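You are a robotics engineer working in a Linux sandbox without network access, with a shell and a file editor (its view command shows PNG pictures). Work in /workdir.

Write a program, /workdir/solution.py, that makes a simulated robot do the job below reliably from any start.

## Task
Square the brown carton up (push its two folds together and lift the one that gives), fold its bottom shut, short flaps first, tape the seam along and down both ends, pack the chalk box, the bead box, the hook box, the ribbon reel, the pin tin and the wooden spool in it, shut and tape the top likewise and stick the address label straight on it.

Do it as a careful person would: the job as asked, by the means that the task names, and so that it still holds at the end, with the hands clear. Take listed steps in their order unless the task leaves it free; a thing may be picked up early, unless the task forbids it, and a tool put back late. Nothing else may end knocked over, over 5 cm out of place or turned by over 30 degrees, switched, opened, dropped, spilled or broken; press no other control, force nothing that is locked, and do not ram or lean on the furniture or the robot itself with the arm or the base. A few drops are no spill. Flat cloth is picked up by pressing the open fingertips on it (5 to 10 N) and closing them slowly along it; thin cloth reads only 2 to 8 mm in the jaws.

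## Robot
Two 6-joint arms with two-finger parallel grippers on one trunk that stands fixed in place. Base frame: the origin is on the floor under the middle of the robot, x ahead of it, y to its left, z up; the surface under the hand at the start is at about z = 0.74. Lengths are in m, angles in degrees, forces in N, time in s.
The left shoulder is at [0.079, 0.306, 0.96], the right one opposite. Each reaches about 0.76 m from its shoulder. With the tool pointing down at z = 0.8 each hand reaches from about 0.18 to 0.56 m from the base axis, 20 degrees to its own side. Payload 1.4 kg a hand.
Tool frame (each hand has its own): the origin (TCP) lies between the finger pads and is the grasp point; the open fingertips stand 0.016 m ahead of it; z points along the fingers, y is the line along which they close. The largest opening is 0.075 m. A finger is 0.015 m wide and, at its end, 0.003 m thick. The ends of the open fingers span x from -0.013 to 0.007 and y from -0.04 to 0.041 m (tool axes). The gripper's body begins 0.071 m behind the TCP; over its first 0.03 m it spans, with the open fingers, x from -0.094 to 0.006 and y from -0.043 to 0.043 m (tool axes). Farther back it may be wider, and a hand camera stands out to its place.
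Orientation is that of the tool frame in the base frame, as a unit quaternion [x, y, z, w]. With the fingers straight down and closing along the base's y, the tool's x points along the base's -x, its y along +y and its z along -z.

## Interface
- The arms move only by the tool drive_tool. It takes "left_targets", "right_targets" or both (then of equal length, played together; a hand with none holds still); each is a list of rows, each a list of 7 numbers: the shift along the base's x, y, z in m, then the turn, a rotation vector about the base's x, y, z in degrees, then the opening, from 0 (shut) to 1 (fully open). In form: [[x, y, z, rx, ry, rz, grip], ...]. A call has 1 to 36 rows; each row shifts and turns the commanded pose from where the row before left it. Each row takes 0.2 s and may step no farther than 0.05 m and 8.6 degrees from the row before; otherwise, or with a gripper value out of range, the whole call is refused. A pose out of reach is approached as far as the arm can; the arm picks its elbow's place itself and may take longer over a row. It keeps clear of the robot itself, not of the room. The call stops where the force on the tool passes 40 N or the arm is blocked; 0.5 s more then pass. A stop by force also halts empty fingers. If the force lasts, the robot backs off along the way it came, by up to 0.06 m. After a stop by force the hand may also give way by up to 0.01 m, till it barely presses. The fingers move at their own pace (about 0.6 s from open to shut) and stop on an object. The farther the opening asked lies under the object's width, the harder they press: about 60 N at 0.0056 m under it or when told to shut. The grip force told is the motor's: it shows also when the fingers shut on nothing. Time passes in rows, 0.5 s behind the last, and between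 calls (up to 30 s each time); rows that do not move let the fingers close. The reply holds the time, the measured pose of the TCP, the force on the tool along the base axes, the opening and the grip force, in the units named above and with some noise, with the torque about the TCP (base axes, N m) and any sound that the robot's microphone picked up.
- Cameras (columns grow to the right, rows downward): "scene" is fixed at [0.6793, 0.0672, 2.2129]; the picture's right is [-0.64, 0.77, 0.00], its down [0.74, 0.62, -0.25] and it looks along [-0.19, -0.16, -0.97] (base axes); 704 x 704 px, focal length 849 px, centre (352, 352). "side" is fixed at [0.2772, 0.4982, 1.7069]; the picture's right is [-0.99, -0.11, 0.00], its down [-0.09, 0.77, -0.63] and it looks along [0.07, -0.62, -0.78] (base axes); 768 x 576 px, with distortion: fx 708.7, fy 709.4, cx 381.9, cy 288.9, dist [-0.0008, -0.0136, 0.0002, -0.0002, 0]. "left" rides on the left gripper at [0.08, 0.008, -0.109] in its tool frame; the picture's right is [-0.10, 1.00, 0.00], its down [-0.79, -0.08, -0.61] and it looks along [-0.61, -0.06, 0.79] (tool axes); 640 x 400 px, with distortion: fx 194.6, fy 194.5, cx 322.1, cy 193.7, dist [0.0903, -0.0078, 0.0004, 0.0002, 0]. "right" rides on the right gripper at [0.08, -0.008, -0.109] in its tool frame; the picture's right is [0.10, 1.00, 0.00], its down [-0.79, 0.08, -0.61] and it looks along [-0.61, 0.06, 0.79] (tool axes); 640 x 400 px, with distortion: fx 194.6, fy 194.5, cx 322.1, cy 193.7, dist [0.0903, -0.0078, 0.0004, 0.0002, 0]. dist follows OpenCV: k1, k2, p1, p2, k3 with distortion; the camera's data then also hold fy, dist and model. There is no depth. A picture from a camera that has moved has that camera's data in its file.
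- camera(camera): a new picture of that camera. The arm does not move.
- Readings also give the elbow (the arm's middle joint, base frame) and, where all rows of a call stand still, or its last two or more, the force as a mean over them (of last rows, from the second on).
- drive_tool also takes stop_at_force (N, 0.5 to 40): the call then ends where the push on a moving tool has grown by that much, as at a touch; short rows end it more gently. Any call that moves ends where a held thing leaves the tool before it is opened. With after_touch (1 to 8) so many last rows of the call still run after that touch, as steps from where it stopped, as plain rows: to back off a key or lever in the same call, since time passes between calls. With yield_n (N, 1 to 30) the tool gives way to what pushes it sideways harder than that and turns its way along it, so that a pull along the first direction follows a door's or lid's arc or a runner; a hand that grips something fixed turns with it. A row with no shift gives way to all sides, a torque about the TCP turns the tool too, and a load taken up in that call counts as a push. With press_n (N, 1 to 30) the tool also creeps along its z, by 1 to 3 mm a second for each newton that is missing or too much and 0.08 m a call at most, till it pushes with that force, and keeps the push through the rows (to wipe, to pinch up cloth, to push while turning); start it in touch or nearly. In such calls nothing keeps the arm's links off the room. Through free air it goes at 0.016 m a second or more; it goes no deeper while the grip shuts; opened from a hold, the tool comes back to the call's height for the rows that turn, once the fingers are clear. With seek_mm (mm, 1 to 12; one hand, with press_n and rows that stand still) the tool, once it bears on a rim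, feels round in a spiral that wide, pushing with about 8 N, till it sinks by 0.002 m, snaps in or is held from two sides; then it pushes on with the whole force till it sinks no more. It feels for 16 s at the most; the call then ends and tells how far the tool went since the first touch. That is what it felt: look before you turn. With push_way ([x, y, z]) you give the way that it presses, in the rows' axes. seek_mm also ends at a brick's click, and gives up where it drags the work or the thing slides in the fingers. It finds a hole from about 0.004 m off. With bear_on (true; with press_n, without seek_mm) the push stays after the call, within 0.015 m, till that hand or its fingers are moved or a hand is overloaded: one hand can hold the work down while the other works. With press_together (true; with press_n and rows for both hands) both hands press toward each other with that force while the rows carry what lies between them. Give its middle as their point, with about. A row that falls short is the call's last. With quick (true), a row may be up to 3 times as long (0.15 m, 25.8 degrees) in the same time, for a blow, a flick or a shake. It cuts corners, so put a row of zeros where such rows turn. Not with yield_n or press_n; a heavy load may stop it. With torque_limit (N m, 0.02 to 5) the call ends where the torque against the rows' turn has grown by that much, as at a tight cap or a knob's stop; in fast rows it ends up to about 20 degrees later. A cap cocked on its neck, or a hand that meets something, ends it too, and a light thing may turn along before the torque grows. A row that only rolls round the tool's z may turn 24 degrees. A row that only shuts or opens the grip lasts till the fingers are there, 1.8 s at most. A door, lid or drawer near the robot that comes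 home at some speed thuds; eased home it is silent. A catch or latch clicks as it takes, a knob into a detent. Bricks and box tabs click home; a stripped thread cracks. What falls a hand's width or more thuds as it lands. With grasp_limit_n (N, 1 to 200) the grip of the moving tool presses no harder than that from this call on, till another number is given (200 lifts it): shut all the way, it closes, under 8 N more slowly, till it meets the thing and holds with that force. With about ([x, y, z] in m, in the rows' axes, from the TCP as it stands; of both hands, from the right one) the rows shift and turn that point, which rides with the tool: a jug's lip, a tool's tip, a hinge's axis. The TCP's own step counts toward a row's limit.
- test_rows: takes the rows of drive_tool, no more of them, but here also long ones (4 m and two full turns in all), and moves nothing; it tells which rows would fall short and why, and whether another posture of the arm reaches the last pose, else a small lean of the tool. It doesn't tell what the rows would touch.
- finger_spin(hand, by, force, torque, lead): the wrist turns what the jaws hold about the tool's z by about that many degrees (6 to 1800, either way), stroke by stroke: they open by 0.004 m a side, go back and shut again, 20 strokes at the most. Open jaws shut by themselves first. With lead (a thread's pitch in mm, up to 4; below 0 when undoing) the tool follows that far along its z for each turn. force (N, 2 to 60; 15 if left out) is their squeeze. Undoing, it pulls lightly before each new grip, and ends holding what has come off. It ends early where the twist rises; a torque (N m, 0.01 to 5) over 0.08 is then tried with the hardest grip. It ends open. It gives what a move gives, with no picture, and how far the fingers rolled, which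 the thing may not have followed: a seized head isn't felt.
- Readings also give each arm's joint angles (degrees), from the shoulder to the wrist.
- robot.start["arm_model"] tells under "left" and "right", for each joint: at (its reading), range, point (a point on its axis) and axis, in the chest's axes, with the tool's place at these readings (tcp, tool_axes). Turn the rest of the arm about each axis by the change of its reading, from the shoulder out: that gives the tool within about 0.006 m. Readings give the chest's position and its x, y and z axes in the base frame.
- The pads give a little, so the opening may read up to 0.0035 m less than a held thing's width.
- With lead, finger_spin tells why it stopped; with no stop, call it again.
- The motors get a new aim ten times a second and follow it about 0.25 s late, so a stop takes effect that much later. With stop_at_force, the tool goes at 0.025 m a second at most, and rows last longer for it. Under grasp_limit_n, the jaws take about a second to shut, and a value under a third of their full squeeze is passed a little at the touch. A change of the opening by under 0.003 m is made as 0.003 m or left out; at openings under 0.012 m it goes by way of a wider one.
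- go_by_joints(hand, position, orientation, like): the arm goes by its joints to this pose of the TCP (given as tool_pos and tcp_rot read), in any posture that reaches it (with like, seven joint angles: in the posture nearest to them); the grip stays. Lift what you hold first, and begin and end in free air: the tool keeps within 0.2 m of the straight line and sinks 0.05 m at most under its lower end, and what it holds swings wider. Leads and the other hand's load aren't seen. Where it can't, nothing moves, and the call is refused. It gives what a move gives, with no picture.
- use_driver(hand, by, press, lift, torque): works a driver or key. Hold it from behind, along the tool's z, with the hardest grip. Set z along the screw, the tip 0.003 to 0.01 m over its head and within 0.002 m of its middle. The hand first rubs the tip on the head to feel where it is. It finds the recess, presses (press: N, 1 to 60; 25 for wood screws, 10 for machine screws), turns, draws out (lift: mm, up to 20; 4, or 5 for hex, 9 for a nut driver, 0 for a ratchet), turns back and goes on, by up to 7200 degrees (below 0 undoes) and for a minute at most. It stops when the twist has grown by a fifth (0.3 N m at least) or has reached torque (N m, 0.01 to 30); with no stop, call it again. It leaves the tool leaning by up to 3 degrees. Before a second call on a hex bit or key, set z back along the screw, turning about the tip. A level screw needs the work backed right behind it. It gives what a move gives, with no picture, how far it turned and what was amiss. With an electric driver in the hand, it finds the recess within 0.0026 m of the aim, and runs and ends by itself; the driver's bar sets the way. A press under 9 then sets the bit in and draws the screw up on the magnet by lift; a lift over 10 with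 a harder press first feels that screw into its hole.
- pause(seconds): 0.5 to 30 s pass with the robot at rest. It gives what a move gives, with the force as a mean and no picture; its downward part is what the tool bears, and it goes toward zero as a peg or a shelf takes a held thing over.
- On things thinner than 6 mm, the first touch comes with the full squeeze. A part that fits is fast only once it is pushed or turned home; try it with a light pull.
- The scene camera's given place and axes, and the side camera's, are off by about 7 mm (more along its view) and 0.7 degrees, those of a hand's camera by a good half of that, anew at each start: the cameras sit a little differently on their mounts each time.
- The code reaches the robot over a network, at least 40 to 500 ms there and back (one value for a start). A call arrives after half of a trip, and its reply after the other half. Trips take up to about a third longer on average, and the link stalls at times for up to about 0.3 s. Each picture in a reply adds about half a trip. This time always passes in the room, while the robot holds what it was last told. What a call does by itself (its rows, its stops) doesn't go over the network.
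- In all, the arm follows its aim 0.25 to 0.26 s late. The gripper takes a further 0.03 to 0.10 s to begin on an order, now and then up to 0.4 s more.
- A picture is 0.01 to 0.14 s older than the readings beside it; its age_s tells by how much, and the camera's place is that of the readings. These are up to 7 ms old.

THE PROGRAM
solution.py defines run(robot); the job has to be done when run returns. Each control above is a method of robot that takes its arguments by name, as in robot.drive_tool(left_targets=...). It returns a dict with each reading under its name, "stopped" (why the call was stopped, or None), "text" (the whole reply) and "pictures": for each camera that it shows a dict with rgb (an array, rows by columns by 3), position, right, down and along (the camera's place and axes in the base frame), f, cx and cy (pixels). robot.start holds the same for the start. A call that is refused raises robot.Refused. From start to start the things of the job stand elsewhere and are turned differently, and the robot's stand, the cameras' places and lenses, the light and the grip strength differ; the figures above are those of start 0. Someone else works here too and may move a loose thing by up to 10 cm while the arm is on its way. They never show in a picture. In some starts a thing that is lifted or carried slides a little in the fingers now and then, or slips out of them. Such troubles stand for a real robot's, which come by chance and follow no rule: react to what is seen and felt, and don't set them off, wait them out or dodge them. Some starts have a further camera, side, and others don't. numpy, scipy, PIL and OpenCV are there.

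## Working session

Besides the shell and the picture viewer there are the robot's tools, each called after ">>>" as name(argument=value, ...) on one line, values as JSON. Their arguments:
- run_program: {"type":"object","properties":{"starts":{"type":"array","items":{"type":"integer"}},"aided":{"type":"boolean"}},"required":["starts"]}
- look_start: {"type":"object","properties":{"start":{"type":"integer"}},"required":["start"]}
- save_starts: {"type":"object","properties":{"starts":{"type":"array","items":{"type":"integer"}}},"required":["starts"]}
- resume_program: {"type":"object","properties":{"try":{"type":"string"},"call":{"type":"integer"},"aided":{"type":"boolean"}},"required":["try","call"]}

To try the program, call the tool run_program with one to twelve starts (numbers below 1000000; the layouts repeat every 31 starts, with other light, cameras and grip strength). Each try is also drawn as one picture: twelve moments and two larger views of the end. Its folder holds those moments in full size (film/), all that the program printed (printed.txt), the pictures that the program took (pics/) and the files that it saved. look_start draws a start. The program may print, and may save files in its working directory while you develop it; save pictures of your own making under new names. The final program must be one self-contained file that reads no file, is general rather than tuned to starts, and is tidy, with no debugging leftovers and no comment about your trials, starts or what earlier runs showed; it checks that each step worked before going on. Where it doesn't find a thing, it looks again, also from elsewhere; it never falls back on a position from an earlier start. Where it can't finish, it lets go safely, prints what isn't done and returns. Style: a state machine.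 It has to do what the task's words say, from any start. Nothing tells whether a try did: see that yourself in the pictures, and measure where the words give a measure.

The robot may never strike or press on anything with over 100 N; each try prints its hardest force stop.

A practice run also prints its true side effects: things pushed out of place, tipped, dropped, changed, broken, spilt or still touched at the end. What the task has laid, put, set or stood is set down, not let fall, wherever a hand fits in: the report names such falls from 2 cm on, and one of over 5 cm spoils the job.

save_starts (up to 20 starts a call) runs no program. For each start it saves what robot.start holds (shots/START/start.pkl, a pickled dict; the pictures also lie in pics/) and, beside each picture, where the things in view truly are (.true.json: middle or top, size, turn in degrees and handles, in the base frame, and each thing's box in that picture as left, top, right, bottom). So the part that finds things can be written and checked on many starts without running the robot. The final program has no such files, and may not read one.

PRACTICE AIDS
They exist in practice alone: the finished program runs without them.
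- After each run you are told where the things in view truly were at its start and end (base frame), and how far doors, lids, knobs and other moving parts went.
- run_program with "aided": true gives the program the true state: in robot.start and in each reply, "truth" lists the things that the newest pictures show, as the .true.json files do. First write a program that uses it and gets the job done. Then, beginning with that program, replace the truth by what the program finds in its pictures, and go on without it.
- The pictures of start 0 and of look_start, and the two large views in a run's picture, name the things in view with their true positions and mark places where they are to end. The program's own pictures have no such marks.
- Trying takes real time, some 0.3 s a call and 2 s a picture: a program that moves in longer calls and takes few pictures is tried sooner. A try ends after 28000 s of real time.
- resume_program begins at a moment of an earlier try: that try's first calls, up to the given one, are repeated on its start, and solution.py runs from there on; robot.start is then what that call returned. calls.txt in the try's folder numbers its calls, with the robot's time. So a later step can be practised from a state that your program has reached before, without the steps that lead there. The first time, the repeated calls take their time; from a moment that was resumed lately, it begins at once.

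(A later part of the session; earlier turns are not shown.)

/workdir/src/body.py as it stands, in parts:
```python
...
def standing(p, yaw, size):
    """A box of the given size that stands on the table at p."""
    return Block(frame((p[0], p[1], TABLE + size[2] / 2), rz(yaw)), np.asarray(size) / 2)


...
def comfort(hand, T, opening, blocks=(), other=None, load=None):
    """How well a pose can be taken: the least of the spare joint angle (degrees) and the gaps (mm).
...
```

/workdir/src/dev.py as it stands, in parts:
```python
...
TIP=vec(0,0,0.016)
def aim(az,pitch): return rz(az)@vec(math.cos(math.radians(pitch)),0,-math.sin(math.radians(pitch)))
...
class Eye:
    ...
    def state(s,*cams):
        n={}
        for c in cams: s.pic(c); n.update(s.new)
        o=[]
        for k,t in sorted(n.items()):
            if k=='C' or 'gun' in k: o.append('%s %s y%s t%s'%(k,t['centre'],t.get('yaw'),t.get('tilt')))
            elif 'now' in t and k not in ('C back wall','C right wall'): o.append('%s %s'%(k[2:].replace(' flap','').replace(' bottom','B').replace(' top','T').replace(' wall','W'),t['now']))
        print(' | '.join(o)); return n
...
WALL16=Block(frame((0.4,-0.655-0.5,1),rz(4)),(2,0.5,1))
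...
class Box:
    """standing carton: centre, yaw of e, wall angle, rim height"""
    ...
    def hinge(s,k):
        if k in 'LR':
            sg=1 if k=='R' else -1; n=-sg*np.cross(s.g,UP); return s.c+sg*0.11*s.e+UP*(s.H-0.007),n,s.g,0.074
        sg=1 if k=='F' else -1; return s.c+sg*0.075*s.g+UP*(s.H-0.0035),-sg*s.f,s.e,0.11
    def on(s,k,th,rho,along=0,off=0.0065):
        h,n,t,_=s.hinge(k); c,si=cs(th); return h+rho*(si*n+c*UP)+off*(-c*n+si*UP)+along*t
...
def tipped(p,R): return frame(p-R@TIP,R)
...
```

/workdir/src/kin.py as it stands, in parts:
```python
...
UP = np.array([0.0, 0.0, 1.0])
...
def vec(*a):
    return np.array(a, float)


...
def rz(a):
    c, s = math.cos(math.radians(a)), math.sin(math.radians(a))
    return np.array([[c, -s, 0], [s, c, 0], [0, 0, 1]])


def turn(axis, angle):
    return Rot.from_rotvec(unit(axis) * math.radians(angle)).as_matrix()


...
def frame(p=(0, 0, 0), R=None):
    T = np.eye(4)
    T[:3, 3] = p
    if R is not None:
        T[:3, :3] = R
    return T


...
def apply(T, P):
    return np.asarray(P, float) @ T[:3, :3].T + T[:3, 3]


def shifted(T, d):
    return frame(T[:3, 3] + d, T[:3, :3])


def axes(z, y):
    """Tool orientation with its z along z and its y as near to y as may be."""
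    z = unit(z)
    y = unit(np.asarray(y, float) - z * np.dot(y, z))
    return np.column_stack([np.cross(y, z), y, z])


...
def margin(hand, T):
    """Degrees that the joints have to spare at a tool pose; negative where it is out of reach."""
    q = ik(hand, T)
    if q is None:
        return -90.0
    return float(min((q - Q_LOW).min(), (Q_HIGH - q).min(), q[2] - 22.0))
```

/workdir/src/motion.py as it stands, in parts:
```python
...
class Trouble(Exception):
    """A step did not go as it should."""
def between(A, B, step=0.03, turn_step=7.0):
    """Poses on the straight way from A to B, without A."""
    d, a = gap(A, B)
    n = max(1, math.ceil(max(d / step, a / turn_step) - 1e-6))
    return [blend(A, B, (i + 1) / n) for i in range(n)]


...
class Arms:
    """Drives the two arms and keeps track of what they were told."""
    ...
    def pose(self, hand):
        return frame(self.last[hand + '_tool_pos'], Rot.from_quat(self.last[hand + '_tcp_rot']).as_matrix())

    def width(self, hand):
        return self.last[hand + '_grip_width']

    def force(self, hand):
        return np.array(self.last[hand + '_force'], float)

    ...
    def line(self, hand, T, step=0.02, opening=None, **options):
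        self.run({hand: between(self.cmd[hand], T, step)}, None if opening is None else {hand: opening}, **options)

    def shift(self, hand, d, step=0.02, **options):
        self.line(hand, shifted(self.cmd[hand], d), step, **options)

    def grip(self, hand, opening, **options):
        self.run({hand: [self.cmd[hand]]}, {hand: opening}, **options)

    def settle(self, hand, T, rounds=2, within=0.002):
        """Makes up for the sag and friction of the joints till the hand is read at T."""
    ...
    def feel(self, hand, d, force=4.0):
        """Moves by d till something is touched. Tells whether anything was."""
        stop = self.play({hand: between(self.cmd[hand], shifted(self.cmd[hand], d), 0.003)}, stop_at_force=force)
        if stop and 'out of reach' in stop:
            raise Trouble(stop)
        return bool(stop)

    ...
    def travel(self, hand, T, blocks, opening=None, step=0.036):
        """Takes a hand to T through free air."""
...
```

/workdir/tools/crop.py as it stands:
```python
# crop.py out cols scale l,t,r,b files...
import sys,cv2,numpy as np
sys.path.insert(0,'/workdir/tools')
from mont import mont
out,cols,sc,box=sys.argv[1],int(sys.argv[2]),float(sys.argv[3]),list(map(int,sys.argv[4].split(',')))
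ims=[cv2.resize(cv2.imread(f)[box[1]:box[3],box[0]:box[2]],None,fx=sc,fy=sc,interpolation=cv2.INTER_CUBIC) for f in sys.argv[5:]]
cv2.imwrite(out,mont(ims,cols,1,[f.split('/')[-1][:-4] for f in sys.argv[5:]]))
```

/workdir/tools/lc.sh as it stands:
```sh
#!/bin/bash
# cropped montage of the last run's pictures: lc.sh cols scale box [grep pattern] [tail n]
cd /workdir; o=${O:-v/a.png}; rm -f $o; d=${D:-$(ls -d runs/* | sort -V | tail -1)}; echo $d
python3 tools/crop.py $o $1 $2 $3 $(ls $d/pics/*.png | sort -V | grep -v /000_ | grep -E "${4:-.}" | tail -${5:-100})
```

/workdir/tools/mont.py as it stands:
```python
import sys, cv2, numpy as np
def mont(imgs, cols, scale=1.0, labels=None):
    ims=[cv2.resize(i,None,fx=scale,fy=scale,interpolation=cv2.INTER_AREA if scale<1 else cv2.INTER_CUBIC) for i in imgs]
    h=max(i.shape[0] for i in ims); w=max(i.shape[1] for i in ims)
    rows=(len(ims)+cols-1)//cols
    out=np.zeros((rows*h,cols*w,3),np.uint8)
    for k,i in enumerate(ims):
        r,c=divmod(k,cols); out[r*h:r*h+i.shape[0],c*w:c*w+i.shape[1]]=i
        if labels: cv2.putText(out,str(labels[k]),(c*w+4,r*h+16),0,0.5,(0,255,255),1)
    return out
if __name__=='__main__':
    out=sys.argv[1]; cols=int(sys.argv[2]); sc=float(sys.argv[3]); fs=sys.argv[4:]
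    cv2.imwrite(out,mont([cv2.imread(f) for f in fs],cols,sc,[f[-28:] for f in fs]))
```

View /workdir/v/a.png

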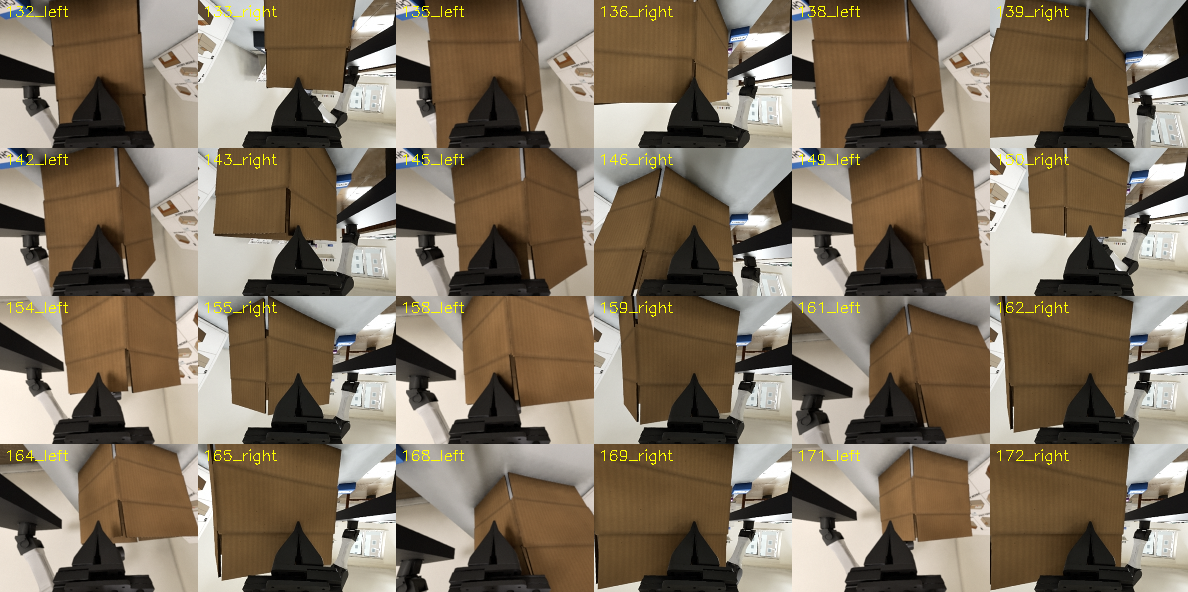

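```bash
cd /workdir && cat > v/t6.py <<'E'
import sys,re,json; sys.path.insert(0,'/workdir/src')
from dev import *
txt=open('/workdir/runs/039_start16/log.txt').read()
def get(key): return [json.loads(x) for x in re.findall(r'^%s: (.*)$'%key,txt,re.M)]
yaw=-81; c=vec(0.339,-0.107,0)+0.0767*rz(yaw)@vec(0,1,0); B=Box(c,yaw,90,0.179)
for h,k in (('left','L'),('right','R')):
    hg,n,t,_=B.hinge(k)
    for p,q,F,th in zip(get(h+'_tool_pos'),get(h+'_tcp_rot'),get(h+'_force'),(-25,-25,10,40,70,95,0,115)):
        d=apply(frame(p,Rot.from_quat(q).as_matrix()),TIP)-hg; w=B.on(k,th,0.055)-hg
        print(h,th,np.round(1000*vec(d@n,d@t,d[2])),'cmd',np.round(1000*vec(w@n,w@t,w[2])),'F',np.round(vec(F@n,F@t,F[2]),1))
E
python3 v/t6.py; python3 tools/crop.py v/a.png 2 1.6 170,60,470,280 runs/039_start16/pics/{130,134,137,140}_left.png
```

```text
left -25 [-409.  -31.  128.] cmd [-29.   0.  47.] F [-0.8  0.2 -0.3]
left -25 [-29.   0.  47.] cmd [-29.   0.  47.] F [-0.3  0.1 -0.3]
left 10 [ 0.  0. 54.] cmd [ 3. -0. 55.] F [-3.2 -0.9 -0.7]
left 40 [14.  0. 39.] cmd [30. -0. 46.] F [-7.8 -1.   0.9]
left 70 [15.  1. 15.] cmd [49.  0. 25.] F [-12.9   0.5   4.9]
left 95 [14.  4.  1.] cmd [55. -0.  2.] F [-17.8   2.9  19.2]
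left 0 [-7. -0. 54.] cmd [-6.  0. 55.] F [1.2 1.3 0.8]
left 115 [19. 23.  0.] cmd [ 53.  -0. -17.] F [-4.  -0.3  5.3]
right -25 [-29.   1.  48.] cmd [-29.  -0.  47.] F [-0.1 -1.2 -0.6]
right -25 [-29.   1.  48.] cmd [-29.  -0.  47.] F [ 0.4 -1.2 -0.5]
right 10 [ 1.  0. 54.] cmd [ 3.  0. 55.] F [-2.8  0.3 -0.1]
right 40 [22.  3. 44.] cmd [30.  0. 46.] F [-6.   2.3  2.9]
right 70 [37.  5. 29.] cmd [49. -0. 25.] F [-10.9  -2.4  15.5]
right 95 [43.  9. 15.] cmd [55.  0.  2.] F [-15.   -4.4  28.1]
right 0 [-7. -1. 55.] cmd [-6. -0. 55.] F [ 1.2 -2.  -0.5]
right 115 [49. 31. 23.] cmd [ 53.   0. -17.] F [-5.6 -3.1 16.4]
```

View /workdir/v/a.png

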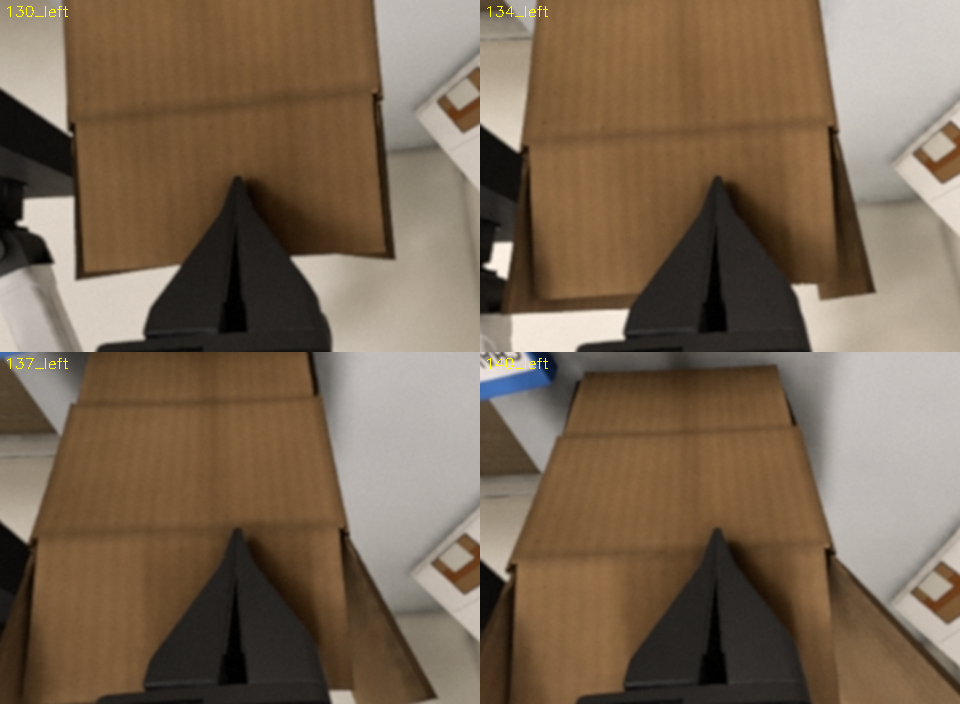

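```bash
cd /workdir
cat > solution.py <<'E'
import sys; sys.path.insert(0,'/workdir/src')
from dev import *
def run(robot):
    a=Arms(robot); eye=Eye(robot)
    yaw=-81; c=vec(0.339,-0.107,0)+0.0767*rz(yaw)@vec(0,1,0)
    B=Box(c,yaw,90,0.179); table=[standing((0.4,0.25),0,(0.5,0.5,0.08)),WALL16]
    solid=[standing(B.c,B.yaw,(0.235,0.16,0.255))]
    def R(az,p): return axes(aim(az,p),aim(az+90,0))
    hg,n,t,_=B.hinge('R'); G=frame(hg+0.063*UP-0.002*n,R(yaw+90,65)); pre=shifted(G,-0.05*G[:3,2])
    a.travel('right',pre,solid+table,0.04); a.line('right',G); a.settle('right',G); eye.state('right')
    a.grip('right',0,grasp_limit_n=40); eye.state('right')
    h='left'; hg,n,t,_=B.hinge('L')
    def at(x,z,p): return tipped(hg+x*n+z*UP,R(-85,p))
    def go(*pts,step=0.008):
        path=[a.cmd[h]]
        for p in pts: path+=between(path[-1],at(*p),step)
        a.run({h:path[1:]})
    def st(tag):
        d=apply(a.pose(h),TIP)-hg; F=a.force(h)
        print(tag,'tip',round(1000*d@n),round(1000*d[2]),'F',round(F@n,1),F[2],end=' '); k=eye.state('left')
        if abs(k.get('C left wall',{}).get('now',90)-90)>25: raise Trouble('skew')
    a.travel(h,at(-0.03,0.068,35),solid+table,0); a.settle(h,at(-0.03,0.068,35)); st('ready')
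    go((0.03,0.066,36)); st('a')
    go((0.06,0.055,40)); st('b')
    go((0.075,0.025,46)); st('c')
    go((0.065,-0.012,52)); st('d')
    go((0.02,0.08,42)); st('up')
    go((0.06,0.04,46),(0.06,-0.01,55),(0.045,-0.05,62)); st('135')
    go((0.04,0.0,55),(0.02,0.07,45)); st('up')
    eye.state('side','right')
E
python3 tools/dry.py 037 15
```

```text
DRY: call 1 tight 6
DRY ok 11 calls 31 s
```

>>> resume_program(try="037_start16", call=91, aided=true)

```text
start 16: the program crashed; ended at 172 s after 15 calls; force stops 0; side effects: np carton right bottom is still touched; np carton left bottom is still touched; np carton back bottom is still touched; picture: runs/041_start16/film.png
truly, at the start (base frame, m): brown carton middle [0.431, -0.122, 0.742], turned -86.0 degrees; chalk box middle [0.266, 0.022, 0.752], turned -166.0 degrees; brown carton inside top [0.387, -0.125, 0.818], turned -86.0 degrees; bead box middle [0.279, 0.111, 0.757], turned 15.0 degrees; hook box middle [0.496, 0.079, 0.75], turned 34.0 degrees; ribbon reel middle [0.31, 0.235, 0.754], turned 18.0 degrees; pin tin middle [0.382, 0.17, 0.753], turned -86.0 degrees; wooden spool middle [0.418, 0.228, 0.76], turned -174.0 degrees; address label middle [0.594, 0.14, 0.815], turned -86.0 degrees; brown carton left bottom flap middle [0.344, -0.093, 0.748], turned to 0.0 degrees (shut 90.0, open 0.0); brown carton front bottom flap middle [0.343, -0.128, 0.742], turned to 0.0 degrees (shut 90.0, open 0.0); spool rod middle [0.377, 0.305, 0.794], turned -86.0 degrees; brown carton left wall middle [0.429, -0.087, 0.748], turned to 2.0 degrees (shut 90.0, open 0.0); brown carton back bottom flap middle [0.353, -0.278, 0.751], turned to 0.0 degrees (shut 90.0, open 0.0);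 cone holder middle [0.284, 0.294, 0.757], turned -86.0 degrees; spool rod middle [0.418, 0.308, 0.794], turned -86.0 degrees
truly, at the end (base frame, m): brown carton middle [0.306, -0.153, 0.867], turned -59.0 degrees; chalk box middle [0.266, 0.022, 0.752], turned -166.0 degrees; brown carton inside top [0.372, -0.113, 0.911], turned -59.0 degrees; bead box middle [0.279, 0.111, 0.757], turned 15.0 degrees; hook box middle [0.496, 0.079, 0.75], turned 34.0 degrees; ribbon reel middle [0.31, 0.235, 0.754], turned 18.0 degrees; pin tin middle [0.382, 0.17, 0.753], turned -86.0 degrees; wooden spool middle [0.418, 0.228, 0.76], turned -174.0 degrees; address label middle [0.594, 0.14, 0.815], turned -86.0 degrees; brown carton right bottom flap middle [0.438, -0.239, 0.951], turned to 7.2 degrees (shut 90.0, open 0.0); brown carton left bottom flap middle [0.326, -0.053, 0.951], turned to 3.0 degrees (shut 90.0, open 0.0); brown carton back bottom flap middle [0.459, -0.142, 0.956], turned to -1.1 degrees (shut 90.0, open 0.0); brown carton right wall middle [0.439, -0.244, 0.867], turned to 62.2 degrees (shut 90.0, open 0.0); brown carton left wall middle [0.326, -0.051, 0.867], turned to 62.2 degrees (shut 90.0, open 0.0); brown carton back wall middle [0.459, -0.142, 0.867], turned to 117.8 degrees (shut 90.0, open 0.0); brown carton front bottom flap middle [0.306, -0.152, 0.955], turned to 0.9 degrees (shut 90.0, open 0.0)
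truly, parts that move: brown carton left bottom flap turns from 90 (shut) to 0 (open) degrees: 0 at the start, 0 to 3 on the way, 3 at the end; brown carton front bottom flap turns from 90 (shut) to 0 (open) degrees: 0 at the start, 0 to 1.1 on the way, 0.9 at the end; brown carton left wall turns from 90 (shut) to 0 (open) degrees: 2 at the start, 2 to 89.3 on the way, 62.2 at the end; brown carton back bottom flap turns from 90 (shut) to 0 (open) degrees: 0 at the start, -1.1 to 2 on the way, -1.1 at the end; brown carton back wall turns from 90 (shut) to 0 (open) degrees: 91.2 at the start, 90.5 to 117.8 on the way, 117.8 at the end; brown carton right bottom flap turns from 90 (shut) to 0 (open) degrees: -1.5 at the start, -1.5 to 7.2 on the way, 7.2 at the end; brown carton right wall turns from 90 (shut) to 0 (open) degrees: 88.8 at the start, 62.2 to 89.5 on the way, 62.2 at the end; brown carton right top flap turns from 90 (shut) to 0 (open) degrees: 0 at the start, 0 to 0 on the way, 0 at the end
C [0.339, -0.107, 0.866] y-81.0 t90 | backB 2.0 | frontB 1.1 | leftB 0.4 | rightB -1.5 | rightT 0.0
C [0.335, -0.112, 0.866] y-79.0 t90 | backB 2.0 | frontB 1.1 | frontT 1.7 | leftB 0.4 | rightB -0.6 | rightT 0.0
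ready tip -30 67 F -0.5 -0.1 C [0.335, -0.112, 0.866] y-79.0 t90 | backB 2.0 | frontB 1.1 | leftB 0.4 | leftW 89.3 | rightB -0.6 | rightT 0.0
a tip 27 63 F -3.5 0.6 C [0.307, -0.128, 0.87] y-63.0 t89 | backB 1.7 | frontB 0.9 | leftB 1.8 | leftW 72.1 | rightB 2.8 | rightT 0.0
b tip 46 46 F -6.6 -0.6 C [0.307, -0.14, 0.87] y-60.0 t89 | backB -0.1 | frontB 0.9 | leftB 1.9 | leftT 0.0 | leftW 67.6 | rightB 6.4
c tip 63 23 F -13.1 5.9 C [0.306, -0.153, 0.867] y-59.0 t90 | backB -1.1 | frontB 0.9 | leftB 3.0 | leftT 0.0 | leftW 62.2 | rightB 7.1
Traceback (most recent call last):
  File "solution.py", line 25, in run
    go((0.075,0.025,46)); st('c')
                          ~~^^^^^
  File "solution.py", line 21, in st
    if abs(k.get('C left wall',{}).get('now',90)-90)>25: raise Trouble('skew')
                                                         ^^^^^^^^^^^^^^^^^^^^^
motion.Trouble: skew
```

```bash
cd /workdir && tools/lc.sh 4 0.65 100,0,540,330 'left|right'
```

```text
runs/041_start16
```

View /workdir/v/a.png

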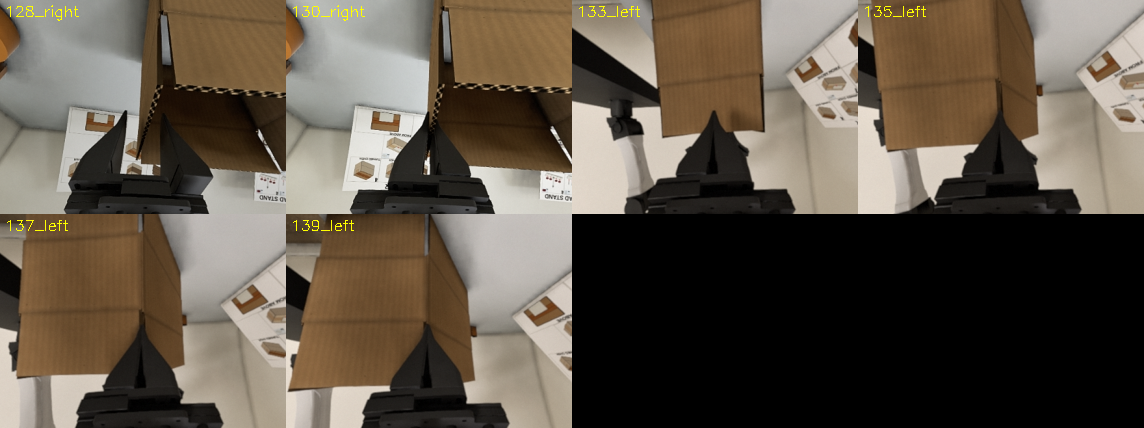

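```bash
cd /workdir && cat > solution.py <<'E'
import sys; sys.path.insert(0,'/workdir/src')
from dev import *
def run(robot):
    a=Arms(robot); h='right'
    yaw=-81; c=vec(0.339,-0.107,0)+0.0767*rz(yaw)@vec(0,1,0)
    blocks=[standing(c,yaw,(0.235,0.16,0.255)),WALL16,standing((0.46,-0.52),14,(0.32,0.12,0.06))]
    p=vec(0.42,-0.36,0.74)
    def R(az,p): return axes(aim(az,p),aim(az+90,0))
    first=True
    for name,Rm in (('vert',R(0,90)),('+x15',R(0,75)),('+x35',R(0,55)),('-x12',R(0,102)),('-x25',R(0,115)),('y25',turn((1,0,0),25)@R(0,90))):
        T=tipped(p+0.03*UP,Rm)
        if margin(h,T)<2: print(name,'out'); continue
        a.travel(h,T,blocks,0)
        out=[]
        for dz in (0,-0.05):
            a.shift(h,dz*UP,0.01) if dz==0 else (a.feel(h,dz*UP), a.shift(h,-0.012*UP,0.004))
            row=[]
            for dy in (0.03,-0.06,0.06):
                a.shift(h,vec(0,dy,0),0.006); F=a.force(h); row.append('%d(%.1f,%.1f)'%(1000*(a.pose(h)-a.cmd[h])[1,3],F[1],F[2]))
            a.shift(h,vec(0,-0.03,0)); out.append(' '.join(row[1:]))
        print(name,'air',out[0],'pressed',out[1])
        a.shift(h,0.04*UP)
E
python3 tools/dry.py 037 15
```

```text
DRY: call 1 tight 6
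DRY: call 53 tight 2
DRY: call 54 tight 2
DRY: call 55 tight 2
DRY: call 56 tight 1
DRY: call 57 tight 1
DRY: call 58 tight 2
DRY: call 59 tight 2
DRY: call 60 tight 6
DRY: call 61 tight 7
DRY: call 62 tight 5
DRY: call 63 tight 6
DRY: call 64 tight 7
DRY: call 65 tight 2
DRY: call 66 tight 4
DRY ok 78 calls 167 s
```

>>> resume_program(try="037_start16", call=91)

```text
start 16: the program crashed; ended at 225 s after 35 calls; force stops 1, the hardest at 46 N; side effects: none; picture: runs/042_start16/film.png
truly, at the start (base frame, m): brown carton middle [0.431, -0.122, 0.742], turned -86.0 degrees; chalk box middle [0.266, 0.022, 0.752], turned -166.0 degrees; brown carton inside top [0.387, -0.125, 0.818], turned -86.0 degrees; bead box middle [0.279, 0.111, 0.757], turned 15.0 degrees; hook box middle [0.496, 0.079, 0.75], turned 34.0 degrees; ribbon reel middle [0.31, 0.235, 0.754], turned 18.0 degrees; pin tin middle [0.382, 0.17, 0.753], turned -86.0 degrees; wooden spool middle [0.418, 0.228, 0.76], turned -174.0 degrees; address label middle [0.594, 0.14, 0.815], turned -86.0 degrees; brown carton left bottom flap middle [0.344, -0.093, 0.748], turned to 0.0 degrees (shut 90.0, open 0.0); brown carton front bottom flap middle [0.343, -0.128, 0.742], turned to 0.0 degrees (shut 90.0, open 0.0); spool rod middle [0.377, 0.305, 0.794], turned -86.0 degrees; brown carton left wall middle [0.429, -0.087, 0.748], turned to 2.0 degrees (shut 90.0, open 0.0); brown carton back bottom flap middle [0.353, -0.278, 0.751], turned to 0.0 degrees (shut 90.0, open 0.0); cone holder middle [0.284, 0.294, 0.757], turned -86.0 degrees; spool rod middle [0.418, 0.308, 0.794], turned -86.0 degrees
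truly, at the end (base frame, m): brown carton middle [0.339, -0.107, 0.866], turned -81.0 degrees; chalk box middle [0.266, 0.022, 0.752], turned -166.0 degrees; brown carton inside top [0.415, -0.096, 0.911], turned -81.0 degrees; bead box middle [0.279, 0.111, 0.757], turned 15.0 degrees; hook box middle [0.496, 0.079, 0.75], turned 34.0 degrees; ribbon reel middle [0.31, 0.235, 0.754], turned 18.0 degrees; pin tin middle [0.382, 0.17, 0.753], turned -86.0 degrees; wooden spool middle [0.418, 0.228, 0.76], turned -174.0 degrees; address label middle [0.594, 0.14, 0.815], turned -86.0 degrees; brown carton right top flap middle [0.432, -0.208, 0.782], turned to 0.0 degrees (shut 90.0, open 0.0); red tape gun middle [0.483, -0.52, 0.769], turned 14.0 degrees; brown carton right wall middle [0.432, -0.208, 0.866], turned to 88.8 degrees (shut 90.0, open 0.0); brown carton right bottom flap middle [0.432, -0.209, 0.951], turned to -1.5 degrees (shut 90.0, open 0.0); brown carton front top flap middle [0.34, -0.107, 0.778], turned to 1.9 degrees (shut 90.0, open 0.0); brown carton back top flap middle [0.491, -0.087, 0.778], turned to -0.0 degrees (shut 90.0, open 0.0); spool rod middle [0.377, 0.305, 0.794], turned -86.0 degrees
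truly, parts that move: brown carton left bottom flap turns from 90 (shut) to 0 (open) degrees: 0 at the start, 0 to 0.4 on the way, 0.4 at the end; brown carton front bottom flap turns from 90 (shut) to 0 (open) degrees: 0 at the start, 0 to 1.1 on the way, 1.1 at the end; brown carton left wall turns from 90 (shut) to 0 (open) degrees: 2 at the start, 2 to 88.8 on the way, 88.8 at the end; brown carton back bottom flap turns from 90 (shut) to 0 (open) degrees: 0 at the start, 0 to 2 on the way, 2 at the end; brown carton back wall turns from 90 (shut) to 0 (open) degrees: 91.2 at the start, 91.2 to 91.2 on the way, 91.2 at the end; brown carton right bottom flap turns from 90 (shut) to 0 (open) degrees: -1.5 at the start, -1.5 to -1.5 on the way, -1.5 at the end; brown carton right wall turns from 90 (shut) to 0 (open) degrees: 88.8 at the start, 88.8 to 88.8 on the way, 88.8 at the end; brown carton right top flap turns from 90 (shut) to 0 (open) degrees: 0 at the start, 0 to 0 on the way, 0 at the end
vert air 1(0.7,-0.1) 1(0.0,0.5) pressed 22(7.3,17.4) -23(-7.4,18.8)
+x15 air -1(0.7,0.7) 0(-0.1,0.0) pressed 23(6.0,24.7) -22(-6.6,26.9)
Traceback (most recent call last):
  File "solution.py", line 16, in run
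    a.shift(h,dz*UP,0.01) if dz==0 else (a.feel(h,dz*UP), a.shift(h,-0.012*UP,0.004))
                                                          ~~~~~~~^^^^^^^^^^^^^^^^^^^
  File "/workdir/src/motion.py", line 100, in shift
    self.line(hand, shifted(self.cmd[hand], d), step, **options)
    ~~~~~~~~~^^^^^^^^^^^^^^^^^^^^^^^^^^^^^^^^^^^^^^^^^^^^^^^^^^^
  File "/workdir/src/motion.py", line 97, in line
    self.run({hand: between(self.cmd[hand], T, step)}, None if opening is None else {hand: opening}, **options)
    ~~~~~~~~^^^^^^^^^^^^^^^^^^^^^^^^^^^^^^^^^^^^^^^^^^^^^^^^^^^^^^^^^^^^^^^^^^^^^^^^^^^^^^^^^^^^^^^^^^^^^^^^^^^
  File "/workdir/src/motion.py", line 94, in run
    raise Trouble(stop)
motion.Trouble: stopped in row 3 (right hand): the force on the tool passed its limit at 46 N (the readings are from after the stop); the commanded pose is now the measured one
```

```bash
cd /workdir
sed -n 92,100p runs/041_start16/calls.txt | tr '\n' ';'
cat > solution.py <<'E'
import sys; sys.path.insert(0,'/workdir/src')
from dev import *
def run(robot):
    a=Arms(robot); eye=Eye(robot); h='right'; a.opening[h]=0
    yaw=-79; c=vec(0.335,-0.112,0)+0.0767*rz(yaw)@vec(0,1,0)
    B=Box(c,yaw,90,0.179); hg,n,t,_=B.hinge('R'); ax=np.cross(UP,n)
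    G=a.cmd[h]
    def arc(th,lift): R=turn(ax,th); return frame(hg+R@(G[:3,3]-hg)+lift*UP,R@G[:3,:3])
    def st(tag,w=0):
        d=apply(a.pose(h),TIP)-hg; F=a.force(h)
        print(tag,'tip',round(1000*d@n),round(1000*d[2]),'F',round(F@n,1),F[2],'w',a.width(h),round(comfort(h,a.cmd[h],a.width(h),B.blocks({})[4:])),end=' '); k=eye.state('right')
        if abs(k.get('C left wall',{}).get('now',90)-90)>25: raise Trouble('skew')
    a.line(h,arc(0,0.008)); st('lift')
    for t0,t1 in ((0,20),(20,40),(40,55)):
        a.run({h:[arc(x,0.008) for x in np.arange(t0+5,t1+1,5)]}); st(t1)
    P=arc(55,0.004); sg=np.sign(P[:3,1]@UP); w=0.06
    path=[]
    for o in (0.01,0.02,0.03,0.04,0.05,0.06):
        a.line(h,shifted(P,-sg*P[:3,1]*o/2),opening=o) if o<0.025 or o==0.06 else None
    st('open')
    tip=vec(0,sg*w/2,0.016)
    def at(x,z,lean): R=turn(ax,lean)@G[:3,:3]; return frame(hg+x*n+z*UP-0.02*t-R@tip,R)
    def go(*pts):
        path=[a.cmd[h]]
        for p in pts: path+=between(path[-1],at(*p),0.006,5)
        a.run({h:path[1:]})
    go((0.05,0.02,40)); st('70')
    go((0.055,-0.005,20)); st('90')
    go((0.045,-0.04,0)); st('135')
    go((0.045,0.06,0)); st('up')
    eye.state('side')
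E
python3 tools/dry.py 041 7
```

```text
92 150.4 s pause;93 155.3 s drive_tool;94 156.7 s drive_tool;95 157.7 s drive_tool;96 157.9 s camera;97 160.1 s drive_tool;98 160.3 s camera;99 164.6 s drive_tool;100 164.9 s camera;DRY ok 11 calls 17 s
```

>>> resume_program(try="041_start16", call=98, aided=true)

```text
start 16: the program crashed; ended at 179 s after 18 calls; force stops 1, the hardest at 42 N; side effects: np carton front bottom is still touched; np carton right bottom is still touched; picture: runs/043_start16/film.png
truly, at the start (base frame, m): brown carton middle [0.431, -0.122, 0.742], turned -86.0 degrees; chalk box middle [0.266, 0.022, 0.752], turned -166.0 degrees; brown carton inside top [0.387, -0.125, 0.818], turned -86.0 degrees; bead box middle [0.279, 0.111, 0.757], turned 15.0 degrees; hook box middle [0.496, 0.079, 0.75], turned 34.0 degrees; ribbon reel middle [0.31, 0.235, 0.754], turned 18.0 degrees; pin tin middle [0.382, 0.17, 0.753], turned -86.0 degrees; wooden spool middle [0.418, 0.228, 0.76], turned -174.0 degrees; address label middle [0.594, 0.14, 0.815], turned -86.0 degrees; brown carton left bottom flap middle [0.344, -0.093, 0.748], turned to 0.0 degrees (shut 90.0, open 0.0); brown carton front bottom flap middle [0.343, -0.128, 0.742], turned to 0.0 degrees (shut 90.0, open 0.0); spool rod middle [0.377, 0.305, 0.794], turned -86.0 degrees; brown carton left wall middle [0.429, -0.087, 0.748], turned to 2.0 degrees (shut 90.0, open 0.0); brown carton back bottom flap middle [0.353, -0.278, 0.751], turned to 0.0 degrees (shut 90.0, open 0.0); cone holder middle [0.284, 0.294, 0.757], turned -86.0 degrees; spool rod middle [0.418, 0.308, 0.794], turned -86.0 degrees
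truly, at the end (base frame, m): brown carton middle [0.326, -0.127, 0.894], turned -76.0 degrees; chalk box middle [0.26, 0.032, 0.752], turned -154.0 degrees; brown carton inside top [0.404, -0.122, 0.935], turned -76.0 degrees; bead box middle [0.279, 0.111, 0.757], turned 15.0 degrees; hook box middle [0.496, 0.079, 0.75], turned 34.0 degrees; ribbon reel middle [0.31, 0.235, 0.754], turned 18.0 degrees; pin tin middle [0.382, 0.17, 0.753], turned -86.0 degrees; wooden spool middle [0.418, 0.228, 0.76], turned -174.0 degrees; address label middle [0.594, 0.14, 0.815], turned -86.0 degrees; brown carton right bottom flap middle [0.427, -0.213, 0.939], turned to 31.7 degrees (shut 90.0, open 0.0); brown carton right wall middle [0.425, -0.207, 0.858], turned to 92.9 degrees (shut 90.0, open 0.0); brown carton front bottom flap middle [0.333, -0.155, 0.978], turned to -1.2 degrees (shut 90.0, open 0.0); brown carton back bottom flap middle [0.48, -0.109, 0.978], turned to 1.4 degrees (shut 90.0, open 0.0); brown carton back wall middle [0.472, -0.081, 0.894], turned to 87.1 degrees (shut 90.0, open 0.0); brown carton right top flap middle [0.417, -0.18, 0.778], turned to 0.0 degrees (shut 90.0, open 0.0); brown carton front top flap middle [0.318, -0.1, 0.81], turned to 1.1 degrees (shut 90.0, open 0.0)
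truly, parts that move: brown carton left bottom flap turns from 90 (shut) to 0 (open) degrees: 0 at the start, -0.1 to 0.4 on the way, -0.1 at the end; brown carton front bottom flap turns from 90 (shut) to 0 (open) degrees: 0 at the start, -1.3 to 1.1 on the way, -1.2 at the end; brown carton left wall turns from 90 (shut) to 0 (open) degrees: 2 at the start, 2 to 88.8 on the way, 88.3 at the end; brown carton back bottom flap turns from 90 (shut) to 0 (open) degrees: 0 at the start, 0 to 2 on the way, 1.4 at the end; brown carton back wall turns from 90 (shut) to 0 (open) degrees: 91.2 at the start, 87.1 to 92.5 on the way, 87.1 at the end; brown carton right bottom flap turns from 90 (shut) to 0 (open) degrees: -1.5 at the start, -2.1 to 52.6 on the way, 31.7 at the end; brown carton right wall turns from 90 (shut) to 0 (open) degrees: 88.8 at the start, 87.5 to 92.9 on the way, 92.9 at the end; brown carton right top flap turns from 90 (shut) to 0 (open) degrees: 0 at the start, 0 to 0 on the way, 0 at the end
lift tip 0 54 F -0.1 -2.4 w 0.0029 37 C [0.334, -0.114, 0.87] y-79.0 t90 | backB 2.0 | backT -0.0 | frontB 1.1 | leftB 0.4 | rightB -2.1 | rightT 0.0
20 tip 18 53 F -1.0 -0.4 w 0.0029 34 C [0.335, -0.115, 0.87] y-78.0 t90 | backB 2.0 | frontB 1.1 | frontT 1.5 | leftB 0.4 | rightB 16.5 | rightT 0.0
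40 tip 34 44 F -1.2 0.1 w 0.0029 29 C [0.337, -0.114, 0.87] y-76.0 t90 | backB 2.0 | backT -0.0 | frontB 1.1 | leftB 0.4 | rightB 37.2 | rightT 0.0
55 tip 42 34 F -2.6 -0.8 w 0.0029 4 C [0.338, -0.115, 0.869] y-76.0 t90 | backB 2.0 | frontB 1.1 | leftB 0.4 | leftW 88.3 | rightB 52.6 | rightT 0.0
open tip 51 17 F -4.3 7.2 w 0.0602 -10 C [0.333, -0.098, 0.867] y-75.0 t90 | backB 1.4 | backT 0.3 | frontB 0.9 | leftB -0.1 | rightB 35.7 | rightT 0.0
70 tip 69 3 F 0.2 0.7 w 0.0602 -3 C [0.317, -0.092, 0.866] y-77.0 t90 | backB 1.4 | frontB -1.2 | frontT 1.8 | leftB -0.1 | rightB 37.9 | rightT 0.0
90 tip 68 -5 F 1.3 10.7 w 0.0605 0 C [0.315, -0.084, 0.868] y-77.0 t90 | backB 1.4 | backT 0.2 | frontB -1.2 | frontT 1.6 | rightB 28.5 | rightT 0.0
Traceback (most recent call last):
  File "solution.py", line 29, in run
    go((0.045,-0.04,0)); st('135')
    ~~^^^^^^^^^^^^^^^^^
  File "solution.py", line 26, in go
    a.run({h:path[1:]})
    ~~~~~^^^^^^^^^^^^^^
  File "/workdir/src/motion.py", line 94, in run
    raise Trouble(stop)
motion.Trouble: stopped in row 5 (right hand): the force on the tool passed its limit at 42 N (the readings are from after the stop); the commanded pose is now the measured one
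```

```bash
cd /workdir && tools/lc.sh 4 0.6 60,0,580,360 'right|side'
```

```text
runs/043_start16
```

View /workdir/v/a.png

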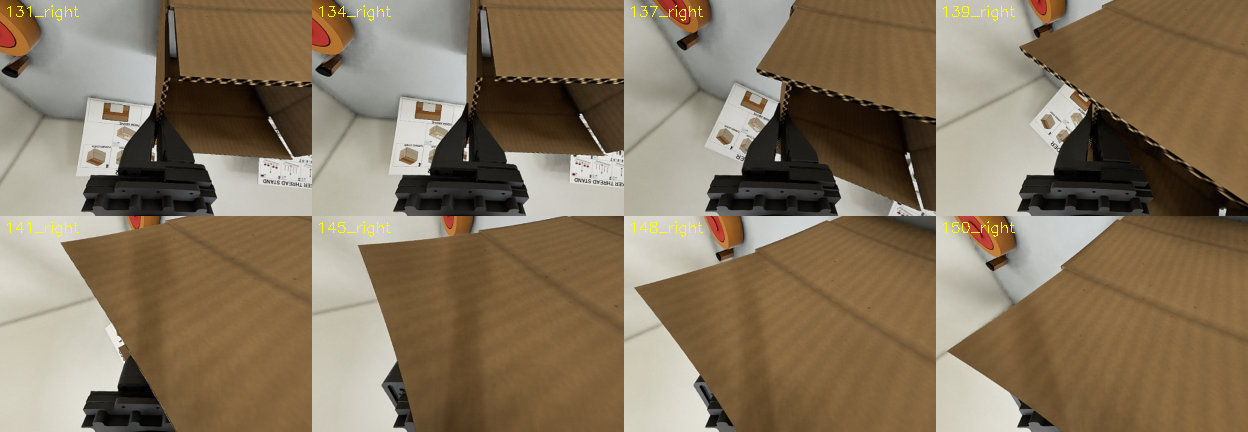

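```bash
cd /workdir
sed -n 99,109p runs/043_start16/calls.txt | tr '\n' ';'
cat > solution.py <<'E'
import sys; sys.path.insert(0,'/workdir/src')
from dev import *
def run(robot):
    a=Arms(robot); eye=Eye(robot); h='right'; a.opening[h]=0
    yaw=-76; c=vec(0.338,-0.115,0)+0.0767*rz(yaw)@vec(0,1,0)
    B=Box(c,yaw,90,0.179); table=[standing((0.4,0.25),0,(0.5,0.5,0.08)),WALL16]
    solid=[standing(B.c,B.yaw,(0.235,0.16,0.255))]
    z=a.cmd[h][:3,2]
    a.shift(h,0.008*UP); a.grip(h,0.05); a.shift(h,-0.02*z+0.03*UP);  a.shift(h,-0.02*z+0.04*UP); eye.state('right')
    t=eye.t.get('C',dict(yaw=yaw,centre=(0.338,-0.115,0))); yaw=t['yaw']; c=vec(*t['centre'])+0.0767*rz(yaw)@vec(0,1,0); B=Box(c,yaw,90,0.179)
    def R(az,p): return axes(aim(az,p),aim(az+90,0))
    AZ={'left':yaw,'right':90}; K={'left':'L','right':'R'}
    def at(h,x,z,p):
        hg,n,_,_=B.hinge(K[h]); return tipped(hg+x*n+z*UP,R(AZ[h],p))
    def go(h,*pts,step=0.006):
        path=[a.cmd[h]]
        for p in pts: path+=between(path[-1],at(h,*p),step)
        a.run({h:path[1:]})
    def st(tag,h):
        hg,n,_,_=B.hinge(K[h]); d=apply(a.pose(h),TIP)-hg; F=a.force(h)
        print(tag,'tip',round(1000*d@n),round(1000*d[2]),'F',round(F@n,1),F[2],end=' '); k=eye.state(h)
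        if abs(k.get('C left wall',{}).get('now',90)-90)>25: raise Trouble('skew')
    a.travel('left',at('left',-0.03,-0.012,35),solid+table,0.07); go('left',(-0.003,-0.012,35))
    a.travel(h,at(h,-0.02,0.065,45),solid+table,0); st('ready',h)
    go(h,(0.035,0.06,45),(0.055,0.04,48)); st('b',h)
    go(h,(0.065,0.015,50),(0.058,-0.005,52)); st('90',h)
    go(h,(0.03,0.07,48)); st('up',h)
    go(h,(0.05,0.03,50),(0.055,-0.01,55),(0.045,-0.025,58)); st('115',h)
    go(h,(0.045,0.05,55)); st('up',h)
    go(h,(0.05,-0.01,55),(0.04,-0.045,62)); st('135',h)
    go(h,(0.04,0.05,55)); st('up',h)
    eye.state('side')
E
python3 tools/dry.py 043 7
```

```text
99 161.7 s pause;100 162.7 s drive_tool;101 162.9 s camera;102 164.6 s drive_tool;103 164.8 s camera;104 166.6 s drive_tool;105 166.8 s camera;106 168.3 s drive_tool;107 168.6 s camera;108 170.2 s drive_tool;109 171.6 s drive_tool;DRY: call 3 tight 7
Traceback (most recent call last):
  File "/workdir/tools/dry.py", line 40, in <module>
    f=Fake(); runpy.run_path('/workdir/solution.py')['run'](f); print('DRY ok',f.n,'calls',round(f.t),'s',file=sys.stderr)
              ~~~~~~~~~~~~~~~~~~~~~~~~~~~~~~~~~~~~~~~~~~~~~^^^
  File "/workdir/solution.py", line 9, in run
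    a.shift(h,0.008*UP); a.grip(h,0.05); a.shift(h,-0.02*z+0.03*UP);  a.shift(h,-0.02*z+0.04*UP); eye.state('right')
                                                                      ~~~~~~~^^^^^^^^^^^^^^^^^^^
  File "/workdir/src/motion.py", line 100, in shift
    self.line(hand, shifted(self.cmd[hand], d), step, **options)
    ~~~~~~~~~^^^^^^^^^^^^^^^^^^^^^^^^^^^^^^^^^^^^^^^^^^^^^^^^^^^
  File "/workdir/src/motion.py", line 97, in line
    self.run({hand: between(self.cmd[hand], T, step)}, None if opening is None else {hand: opening}, **options)
    ~~~~~~~~^^^^^^^^^^^^^^^^^^^^^^^^^^^^^^^^^^^^^^^^^^^^^^^^^^^^^^^^^^^^^^^^^^^^^^^^^^^^^^^^^^^^^^^^^^^^^^^^^^^
  File "/workdir/src/motion.py", line 92, in run
    stop = self.play(paths, openings, **options)
  File "/workdir/src/motion.py", line 79, in play
    self.last = self.robot.drive_tool(**rows, **options)
                ~~~~~~~~~~~~~~~~~~~~~^^^^^^^^^^^^^^^^^^^
  File "/workdir/tools/dry.py", line 32, in drive_tool
    m=margin(h,s.T[h]); assert m>0,('margin',s.n,h,m,ik(h,s.T[h]))
                               ^^^
AssertionError: ('margin', 4, 'right', -4.252199715035914, array([ 45.85950719,  36.16952642,  59.58106271,  92.25219972,
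       -58.36720327,  29.18362197]))
```

```bash
cd /workdir && python3 - <<'E'
s=open('solution.py').read()
s=s.replace("a.shift(h,-0.02*z+0.03*UP);  a.shift(h,-0.02*z+0.04*UP); eye","a.shift(h,-0.025*z+0.015*UP);  a.line(h,frame(a.cmd[h][:3,3]+0.05*UP,axes(aim(14,60),aim(104,0))),0.01); eye")
open('solution.py','w').write(s)
E
python3 tools/dry.py 043 7
```

```text
DRY: call 7 tight 6
DRY: call 8 tight 7
DRY ok 14 calls 42 s
```

>>> resume_program(try="043_start16", call=107, aided=true)

```text
start 16: the program ran to its end; ended at 217 s after 25 calls; force stops 0; side effects: none; picture: runs/044_start16/film.png
truly, at the start (base frame, m): brown carton middle [0.431, -0.122, 0.742], turned -86.0 degrees; chalk box middle [0.266, 0.022, 0.752], turned -166.0 degrees; brown carton inside top [0.387, -0.125, 0.818], turned -86.0 degrees; bead box middle [0.279, 0.111, 0.757], turned 15.0 degrees; hook box middle [0.496, 0.079, 0.75], turned 34.0 degrees; ribbon reel middle [0.31, 0.235, 0.754], turned 18.0 degrees; pin tin middle [0.382, 0.17, 0.753], turned -86.0 degrees; wooden spool middle [0.418, 0.228, 0.76], turned -174.0 degrees; address label middle [0.594, 0.14, 0.815], turned -86.0 degrees; brown carton left bottom flap middle [0.344, -0.093, 0.748], turned to 0.0 degrees (shut 90.0, open 0.0); brown carton front bottom flap middle [0.343, -0.128, 0.742], turned to 0.0 degrees (shut 90.0, open 0.0); spool rod middle [0.377, 0.305, 0.794], turned -86.0 degrees; brown carton left wall middle [0.429, -0.087, 0.748], turned to 2.0 degrees (shut 90.0, open 0.0); brown carton back bottom flap middle [0.353, -0.278, 0.751], turned to 0.0 degrees (shut 90.0, open 0.0); cone holder middle [0.284, 0.294, 0.757], turned -86.0 degrees; spool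 rod middle [0.418, 0.308, 0.794], turned -86.0 degrees
truly, at the end (base frame, m): brown carton middle [0.345, -0.152, 0.866], turned -74.0 degrees; chalk box middle [0.266, 0.022, 0.752], turned -166.0 degrees; brown carton inside top [0.419, -0.131, 0.911], turned -74.0 degrees; bead box middle [0.279, 0.111, 0.757], turned 15.0 degrees; hook box middle [0.496, 0.079, 0.75], turned 34.0 degrees; ribbon reel middle [0.31, 0.235, 0.754], turned 18.0 degrees; pin tin middle [0.382, 0.17, 0.753], turned -86.0 degrees; wooden spool middle [0.418, 0.228, 0.76], turned -174.0 degrees; address label middle [0.594, 0.14, 0.815], turned -86.0 degrees; brown carton right bottom flap middle [0.441, -0.208, 0.928], turned to 67.5 degrees (shut 90.0, open 0.0); brown carton left wall middle [0.39, -0.026, 0.866], turned to 87.5 degrees (shut 90.0, open 0.0); brown carton front bottom flap middle [0.345, -0.151, 0.955], turned to 1.1 degrees (shut 90.0, open 0.0); brown carton back bottom flap middle [0.494, -0.117, 0.955], turned to 0.7 degrees (shut 90.0, open 0.0); brown carton left bottom flap middle [0.39, -0.027, 0.951], turned to 0.4 degrees (shut 90.0, open 0.0); brown carton right wall middle [0.449, -0.242, 0.866], turned to 87.5 degrees (shut 90.0, open 0.0); brown carton left top flap middle [0.39, -0.026, 0.782], turned to -0.0 degrees (shut 90.0, open 0.0)
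truly, parts that move: brown carton left bottom flap turns from 90 (shut) to 0 (open) degrees: 0 at the start, 0 to 0.4 on the way, 0.4 at the end; brown carton front bottom flap turns from 90 (shut) to 0 (open) degrees: 0 at the start, 0 to 1.1 on the way, 1.1 at the end; brown carton left wall turns from 90 (shut) to 0 (open) degrees: 2 at the start, 2 to 87.8 on the way, 87.5 at the end; brown carton back bottom flap turns from 90 (shut) to 0 (open) degrees: 0 at the start, 0 to 2 on the way, 0.7 at the end; brown carton right bottom flap turns from 90 (shut) to 0 (open) degrees: -0.6 at the start, -2.1 to 121.3 on the way, 67.5 at the end; brown carton right wall turns from 90 (shut) to 0 (open) degrees: 89.5 at the start, 87.2 to 89.6 on the way, 87.5 at the end; brown carton back wall turns from 90 (shut) to 0 (open) degrees: 90.5 at the start, 90.4 to 92.8 on the way, 92.8 at the end; brown carton right top flap turns from 90 (shut) to 0 (open) degrees: 0 at the start, 0 to 0 on the way, 0 at the end
C [0.334, -0.105, 0.866] y-74.0 t90 | backB 1.8 | frontB 1.1 | leftB 0.4 | leftW 87.8 | rightB 26.7
ready tip -23 65 F 0.2 -1.3 C [0.334, -0.105, 0.866] y-74.0 t90 | backB 1.8 | leftB 0.4 | leftT -0.0 | leftW 87.8 | rightB 26.7
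b tip 52 44 F -1.2 3.8 C [0.334, -0.103, 0.866] y-74.0 t90 | backB 1.0 | frontB 1.1 | leftB 0.4 | leftT -0.0 | leftW 87.5 | rightB 53.3
90 tip 61 1 F 0.5 2.6 C [0.334, -0.103, 0.866] y-74.0 t90 | backB 0.7 | frontB 1.1 | leftB 0.4 | leftW 87.5 | rightB 96.8
up tip 27 72 F 1.9 -0.7 C [0.334, -0.104, 0.866] y-74.0 t90 | backB 0.7 | frontB 1.1 | leftB 0.4 | leftT -0.0 | leftW 87.4 | rightB 49.9
115 tip 50 -18 F 0.8 2.7 C [0.334, -0.104, 0.866] y-74.0 t90 | backB 0.7 | frontB 1.1 | leftB 0.4 | leftW 87.5 | rightB 118.3
up tip 41 51 F 0.7 -1.5 C [0.334, -0.104, 0.866] y-74.0 t90 | backB 0.7 | frontB 1.1 | leftB 0.4 | leftT -0.0 | leftW 87.5 | rightB 62.5
135 tip 39 -42 F 0.9 1.9 C [0.342, -0.141, 0.866] y-75.0 t90 | backB 0.7 | frontB 1.1 | leftB 0.4 | leftW 87.2 | rightB 121.3
up tip 37 50 F -0.4 -1.2 C [0.345, -0.152, 0.866] y-74.0 t90 | backB 0.7 | frontB 1.1 | leftB 0.4 | leftT -0.0 | leftW 87.5 | rightB 67.5
C [0.345, -0.152, 0.866] y-74.0 t90 | backB 0.7 | frontB 1.1 | leftB 0.4 | leftT -0.0 | leftW 87.5 | rightB 67.5
```

```bash
cd /workdir && tools/lc.sh 5 0.5 60,0,580,360 'right|side'
```

```text
runs/044_start16
```

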